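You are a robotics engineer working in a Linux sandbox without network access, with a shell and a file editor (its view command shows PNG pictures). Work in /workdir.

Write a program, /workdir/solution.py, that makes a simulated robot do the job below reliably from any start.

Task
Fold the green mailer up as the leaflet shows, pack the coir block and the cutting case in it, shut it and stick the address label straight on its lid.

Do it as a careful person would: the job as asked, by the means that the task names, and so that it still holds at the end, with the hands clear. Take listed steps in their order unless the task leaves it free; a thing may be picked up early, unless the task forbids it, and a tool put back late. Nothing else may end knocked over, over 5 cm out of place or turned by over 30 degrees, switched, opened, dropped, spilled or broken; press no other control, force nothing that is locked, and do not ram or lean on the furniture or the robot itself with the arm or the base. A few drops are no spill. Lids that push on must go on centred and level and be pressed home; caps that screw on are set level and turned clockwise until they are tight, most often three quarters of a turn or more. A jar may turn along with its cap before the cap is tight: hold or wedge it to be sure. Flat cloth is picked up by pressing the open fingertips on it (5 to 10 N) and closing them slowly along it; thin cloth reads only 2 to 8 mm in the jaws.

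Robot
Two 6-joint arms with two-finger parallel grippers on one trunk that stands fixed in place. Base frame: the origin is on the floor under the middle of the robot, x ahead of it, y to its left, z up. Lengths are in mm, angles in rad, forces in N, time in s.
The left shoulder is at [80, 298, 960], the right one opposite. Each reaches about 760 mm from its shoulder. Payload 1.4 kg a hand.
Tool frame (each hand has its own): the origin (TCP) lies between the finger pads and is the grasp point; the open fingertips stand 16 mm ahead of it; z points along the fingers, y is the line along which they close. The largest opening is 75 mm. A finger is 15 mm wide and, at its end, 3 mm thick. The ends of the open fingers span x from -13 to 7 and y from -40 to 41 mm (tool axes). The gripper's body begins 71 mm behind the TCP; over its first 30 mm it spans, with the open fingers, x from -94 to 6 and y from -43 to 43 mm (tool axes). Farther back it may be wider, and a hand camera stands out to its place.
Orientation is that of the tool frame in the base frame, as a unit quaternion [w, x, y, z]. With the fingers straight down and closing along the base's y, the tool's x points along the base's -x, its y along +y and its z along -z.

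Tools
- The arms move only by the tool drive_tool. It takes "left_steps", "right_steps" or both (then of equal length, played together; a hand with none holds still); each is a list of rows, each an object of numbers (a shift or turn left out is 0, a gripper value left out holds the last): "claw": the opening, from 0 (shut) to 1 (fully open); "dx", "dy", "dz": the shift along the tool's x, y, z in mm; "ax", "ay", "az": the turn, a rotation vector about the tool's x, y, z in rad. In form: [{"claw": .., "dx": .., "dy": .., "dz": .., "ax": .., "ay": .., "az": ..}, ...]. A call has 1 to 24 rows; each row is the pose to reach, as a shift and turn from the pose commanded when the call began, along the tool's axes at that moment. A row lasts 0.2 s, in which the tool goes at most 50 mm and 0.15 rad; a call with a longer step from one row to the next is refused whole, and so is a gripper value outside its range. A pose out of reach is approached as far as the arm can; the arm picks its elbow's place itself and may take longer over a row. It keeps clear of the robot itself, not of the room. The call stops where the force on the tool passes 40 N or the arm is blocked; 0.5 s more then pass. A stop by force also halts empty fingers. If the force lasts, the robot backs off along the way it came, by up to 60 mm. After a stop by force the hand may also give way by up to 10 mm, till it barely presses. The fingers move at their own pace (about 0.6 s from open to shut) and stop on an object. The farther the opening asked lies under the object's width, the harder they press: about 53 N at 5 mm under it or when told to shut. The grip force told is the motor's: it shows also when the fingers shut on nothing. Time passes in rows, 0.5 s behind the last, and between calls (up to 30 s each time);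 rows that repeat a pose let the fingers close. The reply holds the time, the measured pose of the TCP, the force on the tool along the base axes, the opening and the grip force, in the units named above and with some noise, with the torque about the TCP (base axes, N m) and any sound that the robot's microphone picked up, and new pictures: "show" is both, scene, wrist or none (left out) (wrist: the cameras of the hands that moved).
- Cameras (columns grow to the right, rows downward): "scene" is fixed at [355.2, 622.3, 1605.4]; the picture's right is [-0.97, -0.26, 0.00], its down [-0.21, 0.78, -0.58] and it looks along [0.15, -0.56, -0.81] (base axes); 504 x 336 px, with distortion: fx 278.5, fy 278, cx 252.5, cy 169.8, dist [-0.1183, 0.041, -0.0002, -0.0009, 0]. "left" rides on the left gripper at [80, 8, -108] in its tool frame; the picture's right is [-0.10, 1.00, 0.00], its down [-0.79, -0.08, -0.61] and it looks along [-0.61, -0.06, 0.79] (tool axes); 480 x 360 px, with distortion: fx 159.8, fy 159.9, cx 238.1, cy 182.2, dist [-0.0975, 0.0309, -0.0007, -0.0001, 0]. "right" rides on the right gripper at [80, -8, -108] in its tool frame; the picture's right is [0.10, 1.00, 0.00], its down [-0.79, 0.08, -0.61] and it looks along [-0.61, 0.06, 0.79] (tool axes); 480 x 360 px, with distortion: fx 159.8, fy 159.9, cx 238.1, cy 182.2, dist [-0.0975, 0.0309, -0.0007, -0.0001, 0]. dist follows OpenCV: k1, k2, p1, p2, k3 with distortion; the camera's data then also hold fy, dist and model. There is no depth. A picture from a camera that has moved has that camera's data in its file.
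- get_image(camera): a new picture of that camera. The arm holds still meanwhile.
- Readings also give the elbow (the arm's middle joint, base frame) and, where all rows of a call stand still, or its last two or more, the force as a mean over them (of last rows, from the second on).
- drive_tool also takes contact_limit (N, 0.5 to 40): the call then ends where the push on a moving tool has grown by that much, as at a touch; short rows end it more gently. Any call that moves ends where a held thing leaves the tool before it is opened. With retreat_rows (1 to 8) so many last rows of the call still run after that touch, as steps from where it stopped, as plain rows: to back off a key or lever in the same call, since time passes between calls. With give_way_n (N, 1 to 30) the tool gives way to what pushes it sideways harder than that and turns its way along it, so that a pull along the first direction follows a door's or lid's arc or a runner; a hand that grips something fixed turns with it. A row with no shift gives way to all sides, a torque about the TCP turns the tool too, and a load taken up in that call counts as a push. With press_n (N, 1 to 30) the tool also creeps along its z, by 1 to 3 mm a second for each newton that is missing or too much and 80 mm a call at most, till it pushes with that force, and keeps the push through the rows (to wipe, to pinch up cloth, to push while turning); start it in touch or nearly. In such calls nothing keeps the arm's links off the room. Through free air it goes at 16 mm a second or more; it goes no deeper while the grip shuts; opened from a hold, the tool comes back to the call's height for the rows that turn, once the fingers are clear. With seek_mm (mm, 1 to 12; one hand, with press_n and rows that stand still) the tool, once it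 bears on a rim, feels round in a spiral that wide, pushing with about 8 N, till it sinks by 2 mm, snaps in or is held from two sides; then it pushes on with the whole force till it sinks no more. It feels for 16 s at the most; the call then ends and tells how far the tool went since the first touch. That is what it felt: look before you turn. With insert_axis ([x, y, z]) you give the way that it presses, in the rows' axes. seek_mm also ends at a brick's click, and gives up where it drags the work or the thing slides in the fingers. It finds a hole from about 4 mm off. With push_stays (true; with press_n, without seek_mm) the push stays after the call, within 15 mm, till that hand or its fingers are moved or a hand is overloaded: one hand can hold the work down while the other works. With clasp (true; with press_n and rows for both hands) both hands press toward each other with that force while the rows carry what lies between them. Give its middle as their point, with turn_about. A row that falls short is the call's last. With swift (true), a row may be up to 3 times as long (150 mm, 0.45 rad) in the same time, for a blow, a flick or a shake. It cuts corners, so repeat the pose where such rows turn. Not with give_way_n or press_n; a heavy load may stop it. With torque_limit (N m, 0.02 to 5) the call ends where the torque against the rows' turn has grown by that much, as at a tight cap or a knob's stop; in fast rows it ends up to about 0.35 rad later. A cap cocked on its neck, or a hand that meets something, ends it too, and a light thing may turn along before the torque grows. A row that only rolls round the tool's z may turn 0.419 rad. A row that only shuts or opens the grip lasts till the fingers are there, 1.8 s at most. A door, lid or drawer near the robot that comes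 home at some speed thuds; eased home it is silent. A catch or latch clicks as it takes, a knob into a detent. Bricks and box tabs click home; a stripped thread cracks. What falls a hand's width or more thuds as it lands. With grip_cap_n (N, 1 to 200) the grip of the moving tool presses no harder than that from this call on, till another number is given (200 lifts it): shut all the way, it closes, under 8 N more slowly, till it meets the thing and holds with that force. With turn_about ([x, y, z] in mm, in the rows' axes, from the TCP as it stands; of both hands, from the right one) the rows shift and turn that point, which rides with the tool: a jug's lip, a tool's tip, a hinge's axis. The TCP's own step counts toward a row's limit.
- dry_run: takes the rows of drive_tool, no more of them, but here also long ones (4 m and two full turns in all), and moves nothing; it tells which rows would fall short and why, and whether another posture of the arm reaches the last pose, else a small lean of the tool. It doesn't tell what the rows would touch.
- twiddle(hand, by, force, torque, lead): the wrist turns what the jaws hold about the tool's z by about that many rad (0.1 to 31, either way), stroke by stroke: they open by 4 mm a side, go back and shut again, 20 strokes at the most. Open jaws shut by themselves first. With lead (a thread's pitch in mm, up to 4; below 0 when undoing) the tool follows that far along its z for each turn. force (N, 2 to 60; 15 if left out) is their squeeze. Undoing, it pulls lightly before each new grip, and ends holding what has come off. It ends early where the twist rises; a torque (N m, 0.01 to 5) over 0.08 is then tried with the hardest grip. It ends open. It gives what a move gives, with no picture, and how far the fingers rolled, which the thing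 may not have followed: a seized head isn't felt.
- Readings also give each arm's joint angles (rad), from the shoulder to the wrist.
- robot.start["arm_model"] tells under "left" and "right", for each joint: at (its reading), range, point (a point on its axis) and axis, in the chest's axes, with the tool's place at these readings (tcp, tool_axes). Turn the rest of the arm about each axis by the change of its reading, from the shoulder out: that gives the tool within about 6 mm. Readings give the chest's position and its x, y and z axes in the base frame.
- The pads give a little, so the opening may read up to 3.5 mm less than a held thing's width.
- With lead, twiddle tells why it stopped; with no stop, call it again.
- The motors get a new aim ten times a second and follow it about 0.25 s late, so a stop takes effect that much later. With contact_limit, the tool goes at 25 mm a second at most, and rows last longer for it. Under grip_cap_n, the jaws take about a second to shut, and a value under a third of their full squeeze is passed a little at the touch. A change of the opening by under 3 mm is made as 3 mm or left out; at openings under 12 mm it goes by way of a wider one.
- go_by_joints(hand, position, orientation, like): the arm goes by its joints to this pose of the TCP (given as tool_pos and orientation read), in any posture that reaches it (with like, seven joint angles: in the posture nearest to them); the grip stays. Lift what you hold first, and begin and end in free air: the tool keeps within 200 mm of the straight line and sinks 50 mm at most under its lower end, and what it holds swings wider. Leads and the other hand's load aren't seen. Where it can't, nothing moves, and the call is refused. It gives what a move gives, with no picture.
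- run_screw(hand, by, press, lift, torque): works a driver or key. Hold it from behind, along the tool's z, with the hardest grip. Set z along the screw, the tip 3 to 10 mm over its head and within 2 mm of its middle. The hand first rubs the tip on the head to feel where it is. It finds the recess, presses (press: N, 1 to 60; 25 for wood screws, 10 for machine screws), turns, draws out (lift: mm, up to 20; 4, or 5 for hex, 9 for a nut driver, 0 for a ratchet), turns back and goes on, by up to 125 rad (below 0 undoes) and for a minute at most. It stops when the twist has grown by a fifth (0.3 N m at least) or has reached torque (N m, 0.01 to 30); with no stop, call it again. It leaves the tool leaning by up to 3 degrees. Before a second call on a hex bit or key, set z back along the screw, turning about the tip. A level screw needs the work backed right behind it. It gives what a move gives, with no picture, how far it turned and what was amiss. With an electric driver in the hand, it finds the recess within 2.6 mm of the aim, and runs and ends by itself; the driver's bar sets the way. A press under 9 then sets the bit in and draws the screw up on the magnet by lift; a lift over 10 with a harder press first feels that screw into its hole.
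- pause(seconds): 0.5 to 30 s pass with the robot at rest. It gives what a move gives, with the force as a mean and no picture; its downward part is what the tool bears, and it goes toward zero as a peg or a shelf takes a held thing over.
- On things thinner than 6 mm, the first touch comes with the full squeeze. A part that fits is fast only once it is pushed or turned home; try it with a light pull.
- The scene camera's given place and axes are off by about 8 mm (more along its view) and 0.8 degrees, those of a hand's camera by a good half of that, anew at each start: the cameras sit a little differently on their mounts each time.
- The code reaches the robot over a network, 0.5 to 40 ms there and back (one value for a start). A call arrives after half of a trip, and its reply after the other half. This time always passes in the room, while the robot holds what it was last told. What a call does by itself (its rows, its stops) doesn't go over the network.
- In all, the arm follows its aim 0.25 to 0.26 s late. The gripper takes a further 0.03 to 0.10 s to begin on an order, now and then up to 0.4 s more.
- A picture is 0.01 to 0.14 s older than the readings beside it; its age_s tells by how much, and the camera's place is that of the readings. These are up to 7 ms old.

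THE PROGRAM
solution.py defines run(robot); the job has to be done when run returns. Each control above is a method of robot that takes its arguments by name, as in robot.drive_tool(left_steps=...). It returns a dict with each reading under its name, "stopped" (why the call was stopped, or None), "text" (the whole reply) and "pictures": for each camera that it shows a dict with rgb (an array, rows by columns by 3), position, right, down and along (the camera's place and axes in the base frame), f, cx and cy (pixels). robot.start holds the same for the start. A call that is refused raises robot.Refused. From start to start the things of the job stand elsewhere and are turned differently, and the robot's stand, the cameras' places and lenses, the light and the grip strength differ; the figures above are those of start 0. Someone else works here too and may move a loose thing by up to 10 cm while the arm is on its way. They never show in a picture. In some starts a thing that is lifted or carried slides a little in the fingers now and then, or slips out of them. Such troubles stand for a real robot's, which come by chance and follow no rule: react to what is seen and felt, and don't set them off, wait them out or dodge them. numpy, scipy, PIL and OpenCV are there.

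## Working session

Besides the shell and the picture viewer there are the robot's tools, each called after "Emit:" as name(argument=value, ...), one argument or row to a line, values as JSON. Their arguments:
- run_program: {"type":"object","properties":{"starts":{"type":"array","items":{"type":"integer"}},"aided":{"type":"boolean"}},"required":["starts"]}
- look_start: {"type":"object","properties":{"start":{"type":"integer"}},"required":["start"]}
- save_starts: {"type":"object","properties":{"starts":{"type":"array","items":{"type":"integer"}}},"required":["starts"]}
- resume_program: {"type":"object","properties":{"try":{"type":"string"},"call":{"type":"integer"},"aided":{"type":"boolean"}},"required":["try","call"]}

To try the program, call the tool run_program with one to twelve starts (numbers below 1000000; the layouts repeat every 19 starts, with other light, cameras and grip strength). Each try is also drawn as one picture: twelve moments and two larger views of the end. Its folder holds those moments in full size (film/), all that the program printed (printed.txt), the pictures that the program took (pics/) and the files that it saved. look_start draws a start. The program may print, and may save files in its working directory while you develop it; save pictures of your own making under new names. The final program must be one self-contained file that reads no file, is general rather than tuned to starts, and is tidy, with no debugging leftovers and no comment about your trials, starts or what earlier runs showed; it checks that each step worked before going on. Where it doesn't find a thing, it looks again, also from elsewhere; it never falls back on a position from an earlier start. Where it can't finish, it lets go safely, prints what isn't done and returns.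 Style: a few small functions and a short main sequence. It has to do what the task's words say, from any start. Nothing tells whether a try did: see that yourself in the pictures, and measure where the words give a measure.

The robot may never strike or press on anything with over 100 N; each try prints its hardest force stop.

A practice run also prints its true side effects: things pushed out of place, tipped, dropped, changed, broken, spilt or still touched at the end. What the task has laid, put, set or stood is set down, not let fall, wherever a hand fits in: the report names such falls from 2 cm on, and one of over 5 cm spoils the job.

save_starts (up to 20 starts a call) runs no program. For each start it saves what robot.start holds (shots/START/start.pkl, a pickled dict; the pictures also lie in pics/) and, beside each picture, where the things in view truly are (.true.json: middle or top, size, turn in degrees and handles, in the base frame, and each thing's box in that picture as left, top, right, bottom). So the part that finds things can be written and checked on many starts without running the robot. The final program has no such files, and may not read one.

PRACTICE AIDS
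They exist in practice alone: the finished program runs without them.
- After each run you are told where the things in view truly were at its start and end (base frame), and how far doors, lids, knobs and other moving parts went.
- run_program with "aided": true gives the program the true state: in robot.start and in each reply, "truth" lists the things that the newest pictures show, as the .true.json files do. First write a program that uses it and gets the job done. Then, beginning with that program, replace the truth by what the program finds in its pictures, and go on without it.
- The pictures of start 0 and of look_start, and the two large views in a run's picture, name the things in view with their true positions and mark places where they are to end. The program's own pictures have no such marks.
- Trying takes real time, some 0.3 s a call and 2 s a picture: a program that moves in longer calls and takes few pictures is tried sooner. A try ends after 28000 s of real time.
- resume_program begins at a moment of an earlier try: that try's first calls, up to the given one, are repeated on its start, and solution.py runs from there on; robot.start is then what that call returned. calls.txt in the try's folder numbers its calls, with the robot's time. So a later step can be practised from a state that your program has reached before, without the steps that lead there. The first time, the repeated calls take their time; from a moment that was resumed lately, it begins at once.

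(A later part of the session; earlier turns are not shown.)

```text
truly, at the end (base frame, mm): green mailer inside top [491.0, -55.0, 738.0], turned -91.0 degrees; address label middle [487.0, -54.0, 795.0], turned -91.0 degrees; label feeder middle [511.0, -344.0, 772.0], turned -95.0 degrees; green mailer right wall top middle [485.0, -148.0, 796.0], turned to 84.2 degrees (shut 90.0, open 0.0); green mailer right outer wall middle [485.0, -151.0, 766.0], turned to 89.6 degrees (shut 90.0, open 0.0); green mailer right inner wall middle [486.0, -144.0, 768.0], turned to 95.1 degrees (shut 90.0, open 0.0); green mailer right lid wing middle [487.0, -139.0, 772.0], turned to 91.0 degrees (shut 90.0, open 0.0); green mailer front wall middle [435.0, -54.0, 766.0], turned to 89.3 degrees (shut 90.0, open 0.0); green mailer tuck flap middle [438.0, -54.0, 765.0], turned to 88.1 degrees (shut 90.0, open 0.0); green mailer lid middle [487.0, -55.0, 793.0], turned to 91.5 degrees (shut 90.0, open 0.0); green mailer left wall top middle [488.0, 38.0, 796.0], turned to 82.9 degrees (shut 90.0, open 0.0); green mailer left front ear middle [458.0, 38.0, 765.0], turned to 89.4 degrees (shut 90.0, open 0.0); green mailer left outer wall middle [488.0, 41.0, 766.0], turned to 89.6 degrees (shut 90.0, open 0.0)
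truly, parts that move: green mailer right outer wall turns from 90 (shut) to 0 (open) degrees: -0 at the start, -1.6 to 90.4 on the way, 89.6 at the end; green mailer right wall top turns from 90 (shut) to 0 (open) degrees: -0 at the start, -0.3 to 98.8 on the way, 84.2 at the end; green mailer right inner wall turns from 90 (shut) to 0 (open) degrees: 0 at the start, -0.1 to 110.2 on the way, 95.1 at the end; green mailer left front ear turns from 90 (shut) to 0 (open) degrees: -0 at the start, -29 to 156.1 on the way, 89.4 at the end; green mailer right back ear turns from 90 (shut) to 0 (open) degrees: 0 at the start, -6.4 to 160.7 on the way, 89.5 at the end; green mailer right front ear turns from 90 (shut) to 0 (open) degrees: -0 at the start, -29 to 153.5 on the way, 89.4 at the end; green mailer left wall top turns from 90 (shut) to 0 (open) degrees: -0 at the start, -5 to 99.4 on the way, 82.9 at the end; green mailer left outer wall turns from 90 (shut) to 0 (open) degrees: -0 at the start, -6.3 to 90.4 on the way, 89.6 at the end

start 87: the program ran to its end; ended at 908 s after 428 calls; force stops 0; side effects: none; picture: runs/113_start87/film.png
truly, at the start (base frame, mm): green mailer middle [405.0, 69.0, 736.0], turned -94.0 degrees; coir block middle [408.0, 389.0, 743.0], turned 51.0 degrees; green mailer inside top [409.0, 69.0, 738.0], turned -94.0 degrees; cutting case middle [583.0, 403.0, 743.0], turned 32.0 degrees; address label middle [457.0, -289.0, 810.0], turned -53.0 degrees; green mailer right front ear middle [317.0, -39.0, 736.0], turned to -0.0 degrees (shut 90.0, open 0.0); green mailer left inner wall middle [420.0, 259.0, 736.0], turned to -0.0 degrees (shut 90.0, open 0.0); green mailer left wall top middle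 [418.0, 227.0, 736.0], turned to -0.0 degrees (shut 90.0, open 0.0); green mailer left front ear middle [335.0, 190.0, 736.0], turned to -0.0 degrees (shut 90.0, open 0.0); green mailer left outer wall middle [415.0, 194.0, 736.0], turned to -0.0 degrees (shut 90.0, open 0.0); green mailer right outer wall middle [396.0, -56.0, 736.0], turned to -0.0 degrees (shut 90.0, open 0.0); green mailer front wall middle [325.0, 75.0, 736.0], turned to 0.0 degrees (shut 90.0, open 0.0); green mailer right wall top middle [393.0, -89.0, 736.0], turned to -0.0 degrees (shut 90.0, open 0.0); green mailer right inner wall middle [391.0, -121.0, 736.0], turned to -0.0 degrees (shut 90.0, open 0.0); green mailer left back ear middle [494.0, 177.0, 736.0], turned to 0.0 degrees (shut 90.0, open 0.0); green mailer right back ear middle [476.0, -52.0, 736.0], turned to 0.0 degrees (shut 90.0, open 0.0)
truly, at the end (base frame, mm): green mailer inside top [491.0, -42.0, 738.0], turned -87.0 degrees; address label middle [490.0, -42.0, 795.0], turned -87.0 degrees; label feeder middle [496.0, -260.0, 772.0], turned -53.0 degrees; green mailer right wall top middle [493.0, -135.0, 796.0], turned to 88.8 degrees (shut 90.0, open 0.0); green mailer right outer wall middle [493.0, -138.0, 766.0], turned to 89.5 degrees (shut 90.0, open 0.0); green mailer right inner wall middle [493.0, -131.0, 767.0], turned to 90.5 degrees (shut 90.0, open 0.0); green mailer right lid wing middle [493.0, -125.0, 772.0], turned to 94.7 degrees (shut 90.0, open 0.0); green mailer left wall top middle [481.0, 50.0, 795.0], turned to 92.1 degrees (shut 90.0, open 0.0); green mailer left front ear middle [452.0, 49.0, 765.0], turned to 89.4 degrees (shut 90.0, open 0.0); green mailer front wall middle [435.0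, -45.0, 766.0], turned to 89.3 degrees (shut 90.0, open 0.0); green mailer tuck flap middle [438.0, -45.0, 765.0], turned to 88.1 degrees (shut 90.0, open 0.0); green mailer left outer wall middle [481.0, 54.0, 766.0], turned to 89.5 degrees (shut 90.0, open 0.0); green mailer lid middle [487.0, -42.0, 793.0], turned to 91.5 degrees (shut 90.0, open 0.0); green mailer left inner wall middle [482.0, 47.0, 767.0], turned to 87.2 degrees (shut 90.0, open 0.0)
truly, parts that move: green mailer right front ear turns from 90 (shut) to 0 (open) degrees: -0 at the start, -30.8 to 152.7 on the way, 89.4 at the end; green mailer left inner wall turns from 90 (shut) to 0 (open) degrees: -0 at the start, -3.7 to 111.3 on the way, 87.2 at the end; green mailer left wall top turns from 90 (shut) to 0 (open) degrees: -0 at the start, -5.2 to 99.4 on the way, 92.1 at the end; green mailer left front ear turns from 90 (shut) to 0 (open) degrees: -0 at the start, -30.8 to 154.5 on the way, 89.4 at the end; green mailer left outer wall turns from 90 (shut) to 0 (open) degrees: -0 at the start, -5.4 to 90.4 on the way, 89.5 at the end; green mailer right outer wall turns from 90 (shut) to 0 (open) degrees: -0 at the start, -0.3 to 90.4 on the way, 89.5 at the end; green mailer front wall turns from 90 (shut) to 0 (open) degrees: 0 at the start, 0 to 149.4 on the way, 89.3 at the end; green mailer right wall top turns from 90 (shut) to 0 (open) degrees: -0 at the start, -0.1 to 98.5 on the way, 88.8 at the end
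smooth_label: no free way for the right arm

start 88: the program ran to its end; ended at 936 s after 445 calls; force stops 0; side effects: none; picture: runs/113_start88/film.png
truly, at the start (base frame, mm): green mailer middle [511.0, 2.0, 736.0], turned 100.0 degrees; coir block middle [403.0, 390.0, 743.0], turned -118.0 degrees; green mailer inside top [507.0, 1.0, 738.0], turned 100.0 degrees; cutting case middle [617.0, 352.0, 743.0], turned 128.0 degrees; address label middle [502.0, -316.0, 810.0], turned -115.0 degrees; green mailer tuck flap middle [278.0, -40.0, 736.0], turned to -0.0 degrees (shut 90.0, open 0.0); green mailer right inner wall middle [477.0, 189.0, 736.0], turned to -0.0 degrees (shut 90.0, open 0.0); green mailer lid middle [353.0, -26.0, 736.0], turned to -0.0 degrees (shut 90.0, open 0.0); green mailer right wall top middle [483.0, 158.0, 736.0], turned to -0.0 degrees (shut 90.0, open 0.0); green mailer left lid wing middle [371.0, -131.0, 736.0], turned to 0.0 degrees (shut 90.0, open 0.0); green mailer right back ear middle [412.0, 101.0, 736.0], turned to 0.0 degrees (shut 90.0, open 0.0); green mailer right outer wall middle [489.0, 125.0, 736.0], turned to -0.0 degrees (shut 90.0, open 0.0); green mailer right lid wing middle [334.0, 78.0, 736.0], turned to 0.0 degrees (shut 90.0, open 0.0); green mailer back wall middle [431.0, -12.0, 736.0], turned to -0.0 degrees (shut 90.0, open 0.0); green mailer left back ear middle [453.0, -125.0, 736.0], turned to 0.0 degrees (shut 90.0, open 0.0); green mailer right front ear middle [569.0, 129.0, 736.0], turned to -0.0 degrees (shut 90.0, open 0.0)
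truly, at the end (base frame, mm): green mailer inside top [495.0, -53.0, 738.0], turned -86.0 degrees; address label middle [487.0, -52.0, 795.0], turned -83.0 degrees; label feeder middle [546.0, -336.0, 772.0], turned -115.0 degrees; green mailer right wall top middle [497.0, -145.0, 796.0], turned to 87.0 degrees (shut 90.0, open 0.0); green mailer right outer wall middle [498.0, -149.0, 766.0], turned to 89.5 degrees (shut 90.0, open 0.0); green mailer right inner wall middle [497.0, -142.0, 767.0], turned to 92.2 degrees (shut 90.0, open 0.0); green mailer right lid wing middle [498.0, -136.0, 772.0], turned to 92.8 degrees (shut 90.0, open 0.0); green mailer left wall top middle [484.0, 39.0, 796.0], turned to 85.7 degrees (shut 90.0, open 0.0); green mailer front wall middle [439.0, -57.0, 766.0], turned to 89.3 degrees (shut 90.0, open 0.0); green mailer tuck flap middle [442.0, -57.0, 765.0], turned to 88.1 degrees (shut 90.0, open 0.0); green mailer left front ear middle [455.0, 37.0, 765.0], turned to 89.4 degrees (shut 90.0, open 0.0); green mailer left outer wall middle [484.0, 43.0, 766.0], turned to 89.5 degrees (shut 90.0, open 0.0); green mailer lid middle [491.0, -53.0, 793.0], turned to 91.4 degrees (shut 90.0, open 0.0); green mailer left inner wall middle [484.0, 36.0, 767.0], turned to 93.6 degrees (shut 90.0, open 0.0); green mailer left lid wing middle [486.0, 26.0, 772.0], turned to 103.2 degrees (shut 90.0, open 0.0)
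truly, parts that move: green mailer tuck flap turns from 90 (shut) to 0 (open) degrees: -0 at the start, -5.7 to 144.3 on the way, 88.1 at the end; green mailer right inner wall turns from 90 (shut) to 0 (open) degrees: -0 at the start, -0 to 109.4 on the way, 92.2 at the end; green mailer lid turns from 90 (shut) to 0 (open) degrees: -0 at the start, -13.4 to 91.5 on the way, 91.4 at the end; green mailer right wall top turns from 90 (shut) to 0 (open) degrees: -0 at the start, -0.2 to 98.7 on the way, 87 at the end; green mailer left lid wing turns from 90 (shut) to 0 (open) degrees: 0 at the start, -0.1 to 172 on the way, 103.2 at the end; green mailer right back ear turns from 90 (shut) to 0 (open) degrees: 0 at the start, -5.9 to 155.3 on the way, 89.5 at the end; green mailer right outer wall turns from 90 (shut) to 0 (open) degrees: -0 at the start, -0.8 to 90.4 on the way, 89.5 at the end; green mailer right lid wing turns from 90 (shut) to 0 (open) degrees: 0 at the start, 0 to 158 on the way, 92.8 at the end

start 89: the program ran to its end; ended at 964 s after 458 calls; force stops 0; side effects: none; picture: runs/113_start89/film.png
truly, at the start (base frame, mm): green mailer middle [500.0, 85.0, 736.0], turned 61.0 degrees; coir block middle [432.0, 473.0, 743.0], turned 22.0 degrees; green mailer inside top [496.0, 87.0, 738.0], turned 61.0 degrees; cutting case middle [640.0, 396.0, 743.0], turned 90.0 degrees; address label middle [433.0, -247.0, 810.0], turned -113.0 degrees; green mailer left lid wing middle [308.0, 68.0, 736.0], turned to 0.0 degrees (shut 90.0, open 0.0); green mailer left back ear middle [375.0, 22.0, 736.0], turned to 0.0 degrees (shut 90.0, open 0.0); green mailer left inner wall middle [409.0, -82.0, 736.0], turned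 to -0.0 degrees (shut 90.0, open 0.0); green mailer left wall top middle [424.0, -54.0, 736.0], turned to -0.0 degrees (shut 90.0, open 0.0); green mailer left outer wall middle [440.0, -25.0, 736.0], turned to -0.0 degrees (shut 90.0, open 0.0); green mailer tuck flap middle [292.0, 198.0, 736.0], turned to -0.0 degrees (shut 90.0, open 0.0); green mailer right lid wing middle [409.0, 255.0, 736.0], turned to 0.0 degrees (shut 90.0, open 0.0); green mailer lid middle [359.0, 161.0, 736.0], turned to -0.0 degrees (shut 90.0, open 0.0); green mailer back wall middle [429.0, 124.0, 736.0], turned to -0.0 degrees (shut 90.0, open 0.0); green mailer right back ear middle [485.0, 224.0, 736.0], turned to 0.0 degrees (shut 90.0, open 0.0); green mailer left front ear middle [515.0, -54.0, 736.0], turned to -0.0 degrees (shut 90.0, open 0.0)
truly, at the end (base frame, mm): green mailer inside top [490.0, -58.0, 738.0], turned -92.0 degrees; address label middle [489.0, -60.0, 795.0], turned -94.0 degrees; label feeder middle [481.0, -268.0, 772.0], turned -111.0 degrees; green mailer right wall top middle [483.0, -151.0, 796.0], turned to 87.7 degrees (shut 90.0, open 0.0); green mailer right outer wall middle [483.0, -154.0, 766.0], turned to 89.5 degrees (shut 90.0, open 0.0); green mailer right inner wall middle [483.0, -147.0, 767.0], turned to 91.6 degrees (shut 90.0, open 0.0); green mailer right lid wing middle [484.0, -141.0, 772.0], turned to 93.6 degrees (shut 90.0, open 0.0); green mailer front wall middle [434.0, -56.0, 766.0], turned to 89.3 degrees (shut 90.0, open 0.0); green mailer tuck flap middle [437.0, -56.0, 765.0], turned to 88.1 degrees (shut 90.0, open 0.0); green mailer lid middle [486.0, -58.0, 793.0], turned to 91.5 degrees (shut 90.0, open 0.0);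 green mailer left wall top middle [488.0, 35.0, 796.0], turned to 85.7 degrees (shut 90.0, open 0.0); green mailer left front ear middle [459.0, 36.0, 765.0], turned to 89.4 degrees (shut 90.0, open 0.0)
truly, parts that move: green mailer left lid wing turns from 90 (shut) to 0 (open) degrees: 0 at the start, 0 to 172 on the way, 103.3 at the end; green mailer left back ear turns from 90 (shut) to 0 (open) degrees: 0 at the start, -1.2 to 156.1 on the way, 89.5 at the end; green mailer left inner wall turns from 90 (shut) to 0 (open) degrees: -0 at the start, -3.3 to 107.7 on the way, 93.6 at the end; green mailer left wall top turns from 90 (shut) to 0 (open) degrees: -0 at the start, -3.5 to 99.3 on the way, 85.7 at the end; green mailer left outer wall turns from 90 (shut) to 0 (open) degrees: -0 at the start, -4 to 90.4 on the way, 89.5 at the end; green mailer tuck flap turns from 90 (shut) to 0 (open) degrees: -0 at the start, -5.7 to 146.8 on the way, 88.1 at the end; green mailer right lid wing turns from 90 (shut) to 0 (open) degrees: 0 at the start, 0 to 159.3 on the way, 93.6 at the end; green mailer lid turns from 90 (shut) to 0 (open) degrees: -0 at the start, -14 to 91.5 on the way, 91.5 at the end
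crease_walls: the front wall is not in the right hand
```

```bash
cd /workdir && cp solution.py tmp/final_113.py && tail -30 runs/113_start135/calls.txt | cut -c1-260 && ls runs/113_start135/pics | tail -30
```

```text
384 802.5 s drive_tool
385 802.5 s get_image
386 806.8 s drive_tool
387 808.0 s drive_tool
388 809.7 s drive_tool
389 810.6 s drive_tool
390 812.5 s drive_tool
391 813.4 s drive_tool
392 815.1 s drive_tool
393 819.2 s drive_tool
394 821.5 s drive_tool
395 821.5 s get_image
396 825.7 s drive_tool
397 826.9 s drive_tool
398 828.6 s drive_tool
399 829.5 s drive_tool
400 831.2 s drive_tool
401 832.2 s drive_tool
402 833.9 s drive_tool
403 838.0 s drive_tool
404 840.4 s drive_tool
405 840.4 s get_image
406 844.6 s drive_tool
407 845.8 s drive_tool
408 847.5 s drive_tool
409 848.4 s drive_tool
410 850.1 s drive_tool
411 851.0 s drive_tool
412 852.8 s drive_tool
413 856.9 s drive_tool
334_left.json
334_left.png
346_right.json
346_right.png
355_right.json
355_right.png
359_right.json
359_right.png
365_right.json
365_right.png
375_right.json
375_right.png
385_right.json
385_right.png
387_right.json
387_right.png
399_left.json
399_left.png
409_right.json
409_right.png
411_right.json
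411_right.png
423_left.json
423_left.png
434_right.json
434_right.png
444_right.json
444_right.png
454_right.json
454_right.png
```

View /workdir/runs/113_start135/film.png

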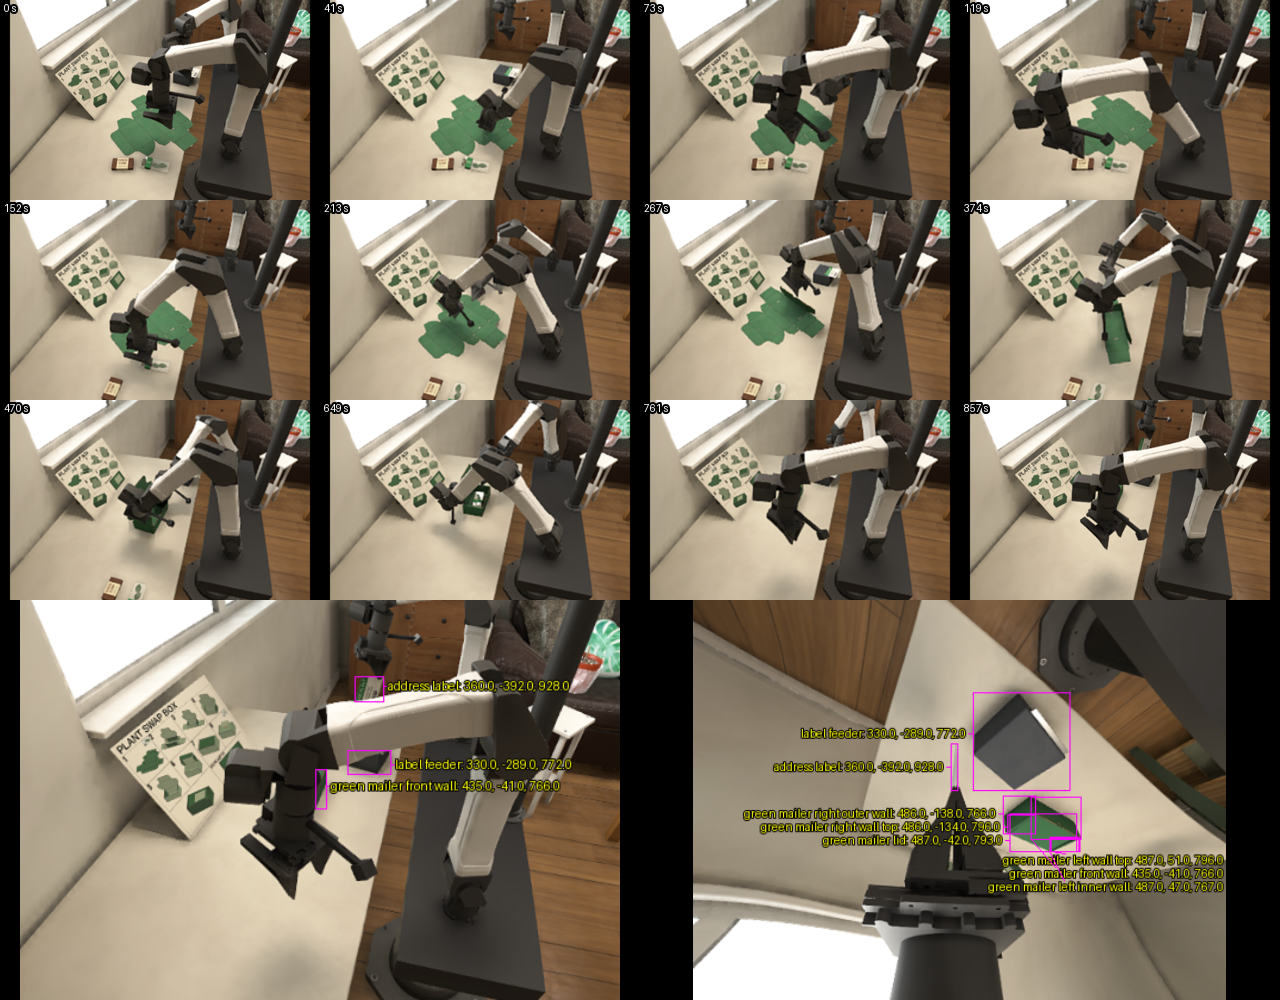

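```bash
cd /workdir && cat src/4_rig.py && cat src/9_main.py
```

```text
# ---------------------------------------------------------------- moving

class Rig:
    """The robot, and what is known of the things on the table."""

    def __init__(self, robot):
        self.robot = robot
        self.arms = self.left, self.right = Arm('left', robot.start), Arm('right', robot.start)
        self.angles = dict.fromkeys(PANELS, 0)               # of the mailer's hinges
        self.doubts = {**dict.fromkeys(PANELS, 1), 'floor': 0.01}
        self.things = {}                                     # poses of block, case and label
        self.feeder = np.mgrid[200:700:25, -600:-90:25, TABLE + 80:TABLE + 81].reshape(3, -1).T
        self.edge = self.end = None                          # x of the table's front edge, y of its left end
        self.heard, self.tries, self.label_hold = '', 0, None
        self.random = np.random.default_rng(0)

    def other(self, arm):
        return self.right if arm is self.left else self.left

    def call(self, control, **arguments):
        try:
            reply = getattr(self.robot, control)(**arguments)
        except self.robot.Refused as refusal:
            raise Trouble(str(refusal))
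        if 'left_tool_pos' in reply:
            for arm in self.arms:
                arm.read(reply)
        self.heard += reply['text']
        return reply

    def pause(self, seconds):
        self.call('pause', seconds=seconds)

    def play(self, plans, **options):
        """Run rows of (joint angles, push, twist, gap) for one arm or both."""
        rows, balks = {arm: [arm.command(*row) for row in plan] for arm, plan in plans.items()}, 0
        while all(rows.values()):
            rows, held = subdivided(rows), {arm: (arm.sent, arm.gap) for arm in self.arms}
            steps = {arm.name + '_steps': arm.steps(plan[:24]) for arm, plan in rows.items()}
            reply, done = self.call('drive_tool', **steps, **options), 24
            if reply['stopped'] or 'out of reach' in reply['text']:
                for arm in self.arms:                        # the robot now aims at where the hands are
                    arm.sent, arm.adrift = arm.q, True
                reason = reply['stopped'] or 'a pose was out of reach'
                lost = any(arm.holds and arm.width < 0.9 < arm.grasped and arm.name in reason for arm in self.arms)
                balks += 'blocked' in reason
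                harmless = 'held thing left' in reason or 'blocked' in reason and balks < 2
                if lost or not harmless or self.left.holds in CONTENTS:
                    for arm in self.arms:
                        arm.wanted, arm.push, arm.twist = arm.q, NIL, NIL
                    raise Trouble(reason)
                count = len(next(iter(rows.values())))
                rows = {arm: rows.get(arm, [held[arm]] * count) for arm in self.arms}
                done = min(int(reason.split()[3]), count - 1)
            rows = {arm: plan[done:] for arm, plan in rows.items()}

    def move(self, paths, frame=None, step=25, **options):
        """Lead the fingertips straight from waypoint to waypoint, given in the mailer's frame or another."""
        plans = {arm: [] for arm in paths}
        now = {arm: replace(arm.here(ROOM), gap=arm.gap, push=arm.push, twist=arm.twist) for arm in paths}
        for i in range(max(map(len, paths.values()))):
            then = {arm: in_room(path[min(i, len(path) - 1)], frame or arm.frame, now[arm]) for arm, path in paths.items()}
            count = max(rows_between(now[arm], then[arm], step) for arm in paths)
            for arm in paths:
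                for t in np.arange(1, count + 1) / count:
                    way = blend(now[arm], then[arm], t)
                    plans[arm].append((arm.solve(ROOM(way.p), way.R), way.push, way.twist, way.gap))
            now = then
        self.play(plans, **options)

    def go(self, arm, *ways, **options):
        self.move({arm: ways}, **options)

    def travel(self, arm, way, frame=None):
        """Go through free air to a waypoint, round whatever is in the way."""
        way = in_room(way, frame or arm.frame, replace(arm.here(ROOM), gap=arm.gap))
        self.travel_to_joints(arm, arm.solve(ROOM(way.p), way.R), way.gap)

    def travel_to_joints(self, arm, goal, gap):
        if arm.adrift:
            tcp = arm.tcp(arm.sent)
            quaternion = np.roll(Rotation.from_matrix(tcp.R).as_quat(), 1)
            self.call('go_by_joints', hand=arm.name, position=tcp.p.tolist(), orientation=quaternion.tolist())
        arm.adrift, arm.trim = False, np.zeros(6)
        corners, plan = find_route(arm, goal, max(gap, arm.gap), self.obstacles(arm), self.random), []
        for a, b in zip(corners, corners[1:]):
            plan += [(q, NIL, NIL, gap) for q in np.linspace(a, b, 2 + int(sweep(b - a) / 36))[1:]]
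        self.play({arm: plan})
        if norm(arm.lag) > 30:
            raise Trouble(f'the {arm.name} hand is caught on something')

    def settle(self, arm):
        """Take up what friction and sag have left of the last move."""
        arm.trim = arm.trim + (arm.wanted - arm.at).clip(-0.03, 0.03)
        self.play({arm: [(arm.wanted, arm.push, arm.twist, arm.gap)]})

    def fixtures(self):
        return np.vstack([self.feeder] + [top_points(name, self.things[name]) for name in CONTENTS if name in self.things])

    def obstacles(self, arm):
        other = self.other(arm)
        shell = unit(np.mgrid[-1:2:.9, -1:2:.9, -1:2:.9].reshape(3, -1).T)
        hand = other.spheres(other.q)[:, None] + RADII[:, None, None] * shell
        return np.vstack([hand.reshape(-1, 3), self.fixtures(), card_points(arm.frame, self.angles)])

    def view(self, arm):
        picture = self.call('get_image', camera=arm.name)['pictures'][arm.name]
        return View(picture, arm.pose(arm.at) @ arm.mount, self.things.get('label'))

    def put_mailer(self, pose):
        for arm in self.arms:
            arm.frame = pose

    def bend(self, angles, doubt=6):
        """Note how some hinges are expected to stand."""
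        self.angles = {**self.angles, **angles}
        self.doubts = {**self.doubts, **dict.fromkeys(angles, doubt)}

    def look(self, arm, *options):
        """See through a hand's camera where the mailer is and how its hinges stand; options are other likely angles."""
        view, guess, doubts = self.view(arm), levelled(arm.frame), self.doubts
        options = [{**self.angles, **option} for option in ({}, *options)]
        seen = max((fit_mailer(view, guess, angles, doubts) for angles in options), key=Sighting.worth)
        for enough, span, yaw_span in ((0.7, 112, 35), (0.5, 200, 180)):
            if seen.match < enough:
                found = levelled(search_mailer(view, guess, seen.angles, doubts, span, yaw_span).pose)
                seen = max(seen, *(fit_mailer(view, found, angles, doubts) for angles in options), key=Sighting.worth)
        if seen.match < 0.5 or seen.count < 30:
            raise Trouble('the mailer was not seen')
        self.angles = {**self.angles, **{name: angle for name, angle in seen.angles.items() if doubts[name] > 2}}
        arm.frame = seen.pose
        if not self.other(arm).holds:
            self.other(arm).frame = levelled(seen.pose)
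        return view

    def carry(self, arm, goal, lift=0):
        """Slide or lift the mailer to a pose with the hand that holds it."""
        start, grip = levelled(arm.frame), arm.here(levelled(arm.frame))
        shares = np.linspace(0, 1, 2 + int(abs(wrap(goal.yaw - start.yaw)) / 8))
        frames = [levelled(part_way(start, goal, share), lift) for share in shares] + [goal]
        try:
            self.go(arm, *[in_room(grip, frame, Way()) for frame in frames], frame=ROOM, step=12)
        finally:
            end = levelled(arm.pose(arm.wanted) @ Pose(grip.p, grip.R).inverse)
            self.other(arm).frame, arm.frame = end, end @ start.inverse @ arm.frame


def in_room(way, frame, before):
    """The waypoint in the room's frame, with what it leaves out taken from the one before."""
    frame = ROOM.inverse @ frame
    return Way(before.p if way.p is None else frame(way.p), before.R if way.R is None else frame.R @ way.R,
               before.gap if way.gap is None else way.gap, frame.R @ (way.push + NIL), frame.R @ (way.twist + NIL))


def rows_between(a, b, step):
    needs = (norm(b.p - a.p) / step, norm(turn_of(a.R.T @ b.R)) / 5, norm(b.push - a.push) / 3, abs(b.gap - a.gap) / 20)
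    return max(1, int(np.ceil(max(needs) - 0.02)))


def blend(a, b, t):
    p, gap, push, twist = (x + (y - x) * t for x, y in ((a.p, b.p), (a.gap, b.gap), (a.push, b.push), (a.twist, b.twist)))
    return Way(p, a.R @ turn(turn_of(a.R.T @ b.R), t), gap, push, twist)


def sweep(change):
    """About how far the hand goes for a change of the joint angles."""
    return norm(change * vec(520, 560, 450, 300, 300, 300), axis=-1)


def clearance(spheres, tree, floor=TABLE, radii=RADII):
    x, y, z = np.moveaxis(spheres, -1, 0)
    beyond = 700 + 0.3 * (z - TABLE) - x                     # the leaflet stands behind the work
    return np.minimum.reduce([tree.query(spheres, distance_upper_bound=100)[0], z - floor, beyond, 660 - y]) - radii


def find_route(arm, goal, gap, obstacles, random):
    """Corners, in joint space, of a short way that keeps clear of everything."""
    tree, start = cKDTree(obstacles), arm.wanted
    ends = arm.spheres(np.array([start, goal]), gap)[:, None]
    tight, trunk = clearance(ends, tree), trunk_room(arm.side, np.array([start, goal])).min()

    def free(a, b):
        q = np.linspace(a, b, 2 + int(sweep(b - a) / 15))
        spheres = arm.spheres(q, gap)
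        need = np.minimum(margin, (tight - 3 + margin / 200 * norm(spheres - ends, axis=-1)).min(0))
        return (clearance(spheres, tree) > need).all() and trunk_room(arm.side, q).min() > min(20, trunk - 2)

    def near(q, other):
        pose, ways = arm.pose(q), [q]
        for size in np.linspace(0.15, 1, 40):
            p = pose.p + size * (random.normal(0, 60, 3) + random.uniform(0, 160) * Z - random.uniform(0, 120) * pose.R[:, 2])
            ways.append(arm.joints(p, pose.R) + (other - q) * random.uniform(0, 0.5) * size)
        return [way for way in ways if way is q or slack(way) > 2 and free(q, way)]

    for margin in (30, 20, 10, 4):
        if free(start, goal):
            return [start, goal]
        lasts = near(goal, start)
        routes = [[start, a, b, goal] for a in near(start, goal) for b in lasts]
        for route in sorted(routes, key=lambda route: sweep(np.diff(route, axis=0)).sum())[:400]:
            if free(*route[1:3]):
                return route
    raise Trouble(f'no free way for the {arm.name} arm')


def comfort(rig, arm, way, places, turns, card=None):
    """For the mailer at each of some poses, how well the arm can take a waypoint: about the degrees it has to spare."""
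    q = arm.joints(places + turns @ np.asarray(way.p, float), turns @ way.R)
    spheres = arm.spheres(q, 40)
    room = clearance(spheres, cKDTree(rig.fixtures()), -np.inf)[:, RADII > 25].min(1)
    if card:
        wrist = (spheres[:, len(HAND):] - places[:, None]) @ turns
        room = np.minimum(room, (card.query(wrist)[0] - RADII[len(HAND):]).min(1))
    return np.minimum.reduce([slack(q), trunk_room(arm.side, q) / 3 - 2, room / 2 + 4])


def best_spot(rig, near, work, spread=(60, 90, 20)):
    """The pose near a given one at which the mailer is on the table and the arms best reach their waypoints."""
    dx, dy, dyaw = spread
    grid = np.mgrid[-dx:dx + 1:12, -dy:dy + 1:15, -dyaw:dyaw + 1:4].reshape(3, -1).T
    places, turns = near.p + grid * vec(1, 1, 0), spin(2, np.radians(near.yaw + grid[:, 2]))
    card = card_points(Pose(NIL, np.eye(3)), rig.angles)[::2]
    scores = [comfort(rig, arm, way, places, turns, cKDTree(card)) for arm, ways in work.items() for way in ways]
    card = places[:, None] + card @ turns.transpose(0, 2, 1)
    scores.append(clearance(card, cKDTree(rig.fixtures()), -np.inf, 0).min(1) / 2)
    scores.append(places[:, 0] - rig.edge - 60)
    best = (np.minimum(np.min(scores, 0), 12) - norm(grid * vec(1, 1, 4), axis=1) / 50).argmax()
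    return Pose(places[best], turns[best])


def ease(rig, arm, way, *frames):
    return comfort(rig, arm, way, np.array([frame.p for frame in frames]), np.array([frame.R for frame in frames])).min()


# ---------------------------------------------------------------- the job

STEPS = {                                                    # each with the hinges that it may leave half bent
    calibrate: (),
    find_feeder: (),
    clear_table: (),
    crease_walls: ('floor', 'back', 'front'),
    fold_front: ('front', 'floor'),
    fold_back: ('back', 'floor', 'lid'),
    fold_right_ears: ('back', 'lid', 'right back ear', 'right front ear'),
    fold_right_side: ('right outer', 'right top', 'right inner', 'back', 'lid'),
    lean_lid_back: ('lid',),
    fold_left_ears: ('lid', 'left back ear', 'left front ear'),
    fold_left_side: ('left outer', 'left top', 'left inner'),
    turn_for_packing: (),
    pack_block: (),
    pack_case: (),
    turn_for_shutting: (),
    fold_wings: ('lid', 'right wing'),
    centre_contents: (),
    shut_lid: ('lid', 'flap'),
    stick_label: (),
    smooth_label: ()}


def release(rig, arm):
    """Set down or let go what a hand holds, unless it is the label."""
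    if arm.holds in CONTENTS and arm.width > 30:
        with suppress(Trouble):
            rig.go(arm, Way(arm.here(ROOM).p * vec(1, 1, 0) + 4 * Z), frame=ROOM, step=5, contact_limit=10)
    if rig.angles[arm.name + ' wing'] > 120:
        rig.bend({arm.name + ' wing': 103}, 1)
    if arm.holds != 'label':
        gap, arm.holds = min(arm.width + (36 if arm.holds == 'lid' else 16), 75), None
        with suppress(Trouble):
            rig.go(arm, Way(gap=gap), Way(), grip_cap_n=200)


def withdraw(rig):
    """Free the hands and take them away; at first the left keeps the lid with its wing."""
    left = rig.left
    keeps = left.holds == 'lid' and left.width > 3.7 and rig.tries < 2
    arms = [rig.right] if keeps else rig.arms
    for arm in arms:
        arm.lever = NIL
        release(rig, arm)
    for arm in arms:
        with suppress(Trouble):
            rig.go(arm, behind(arm.here(), 70), step=12)
        with suppress(Trouble):
            rig.go(arm, Way(arm.here().p + 50 * Z))
    for arm in arms:
        with suppress(Trouble):
            rest(rig, arm, arm.gap)


def review(rig, hinges):
    """See afresh where the mailer is and how some of its hinges stand."""
    for arm in rig.arms[::-1] if 'right' in hinges[0] else rig.arms:
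        with suppress(Trouble):
            if arm.holds:
                continue
            rig.travel(arm, Way((-110, 150 * arm.side, 190), aim(-10, 15 * arm.side, -30 * arm.side), gap=0))
            rig.bend({name: rig.angles[name] for name in hinges}, 15)
            for name in hinges:
                rig.look(arm, *({name: angle} for angle in ((0, 16) if name == 'floor' else (0, 30, 60, 95))))
            return rest(rig, arm)
    raise Trouble('the mailer was not seen')


def attempt(rig, step):
    """Do a step, beginning it anew where it goes wrong; return whether it is done."""
    for rig.tries in range(5):
        try:
            if rig.tries and STEPS[step]:
                review(rig, STEPS[step])
            step(rig)
            return True
        except Trouble as trouble:
            print(f'{step.__name__}: {trouble}')
            withdraw(rig)
    return False


def run(robot):
    rig, steps = Rig(robot), list(STEPS)
    while steps and attempt(rig, steps[0]):
        del steps[0]
    if steps:
        print('Not done:', ', '.join(step.__name__.replace('_', ' ') for step in steps))
```

```bash
cd /workdir && cat sheet.py | head -30; ls runs/113_start135/pics/*.png | tail -14; ls runs/113_start100/pics/*.png | tail -14; python3 - <<'E'
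import cv2, glob, numpy as np
rows=[]
for s in (135,100):
    fs=sorted(glob.glob(f'runs/113_start{s}/pics/*_left.png'))[-4:]
    print(fs)
    ims=[cv2.putText(cv2.imread(f), f.split('/')[-1], (5,20), 0, .6, (0,0,255), 2) for f in fs]
    rows.append(np.hstack(ims))
cv2.imwrite('tmp/c.png', np.vstack(rows))
E
```

```text
#!/usr/bin/env python3
"""sheet.py RUN cam [cols] [scale] [from] [to] [crop x0 y0 x1 y1] -> tmp/c.png"""
import sys,glob,cv2,numpy as np,os
run=(glob.glob(f'/workdir/runs/{sys.argv[1]}') or sorted(glob.glob(f'/workdir/runs/{sys.argv[1]}*')))[-1] if sys.argv[1]!='last' else max(glob.glob('/workdir/runs/*'),key=lambda p:int(os.path.basename(p).split('_')[0]))
cam=sys.argv[2]; a=sys.argv[3:]
cols=int(a[0]) if a else 4; sc=float(a[1]) if len(a)>1 else 0.7
lo=int(a[2]) if len(a)>2 else 0; hi=int(a[3]) if len(a)>3 else 9999
fs=[f for f in sorted(glob.glob(run+'/c*.jpg')+glob.glob(run+'/*/c*.jpg')) or sorted(glob.glob(run+'/pics/*.png')) if any(c in os.path.basename(f) for c in cam.split(',')) and lo<=int(os.path.basename(f).split('_')[0].lstrip('c'))<=hi]
ims=[]
for f in fs:
    im=cv2.imread(f)
    if len(a)>4: x0,y0,x1,y1=map(int,a[4:8]); im=im[y0:y1,x0:x1]
    else: im=cv2.copyMakeBorder(im,0,360-im.shape[0],0,504-im.shape[1],0)
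    im=cv2.resize(im,None,fx=sc,fy=sc,interpolation=cv2.INTER_AREA if sc<1 else cv2.INTER_CUBIC)
    cv2.putText(im,os.path.basename(f)[:-4],(3,14),0,0.5,(0,255,255),1); ims.append(im)
while len(ims)%cols: ims.append(ims[0]*0)
if not ims: ims=[np.zeros((8,8,3),np.uint8)]*cols
cv2.imwrite('/workdir/tmp/c.png',np.vstack([np.hstack(ims[i:i+cols]) for i in range(0,len(ims),cols)]))
print(run,len(fs))
runs/113_start135/pics/346_right.png
runs/113_start135/pics/355_right.png
runs/113_start135/pics/359_right.png
runs/113_start135/pics/365_right.png
runs/113_start135/pics/375_right.png
runs/113_start135/pics/385_right.png
runs/113_start135/pics/387_right.png
runs/113_start135/pics/399_left.png
runs/113_start135/pics/409_right.png
runs/113_start135/pics/411_right.png
runs/113_start135/pics/423_left.png
runs/113_start135/pics/434_right.png
runs/113_start135/pics/444_right.png
runs/113_start135/pics/454_right.png
runs/113_start100/pics/371_left.png
runs/113_start100/pics/382_right.png
runs/113_start100/pics/392_right.png
runs/113_start100/pics/395_right.png
runs/113_start100/pics/401_right.png
runs/113_start100/pics/412_right.png
runs/113_start100/pics/421_right.png
runs/113_start100/pics/423_right.png
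runs/113_start100/pics/437_left.png
runs/113_start100/pics/439_left.png
runs/113_start100/pics/450_right.png
runs/113_start100/pics/460_right.png
runs/113_start100/pics/470_right.png
runs/113_start100/pics/481_right.png
['runs/113_start135/pics/319_left.png', 'runs/113_start135/pics/334_left.png', 'runs/113_start135/pics/399_left.png', 'runs/113_start135/pics/423_left.png']
['runs/113_start100/pics/356_left.png', 'runs/113_start100/pics/371_left.png', 'runs/113_start100/pics/437_left.png', 'runs/113_start100/pics/439_left.png']
```

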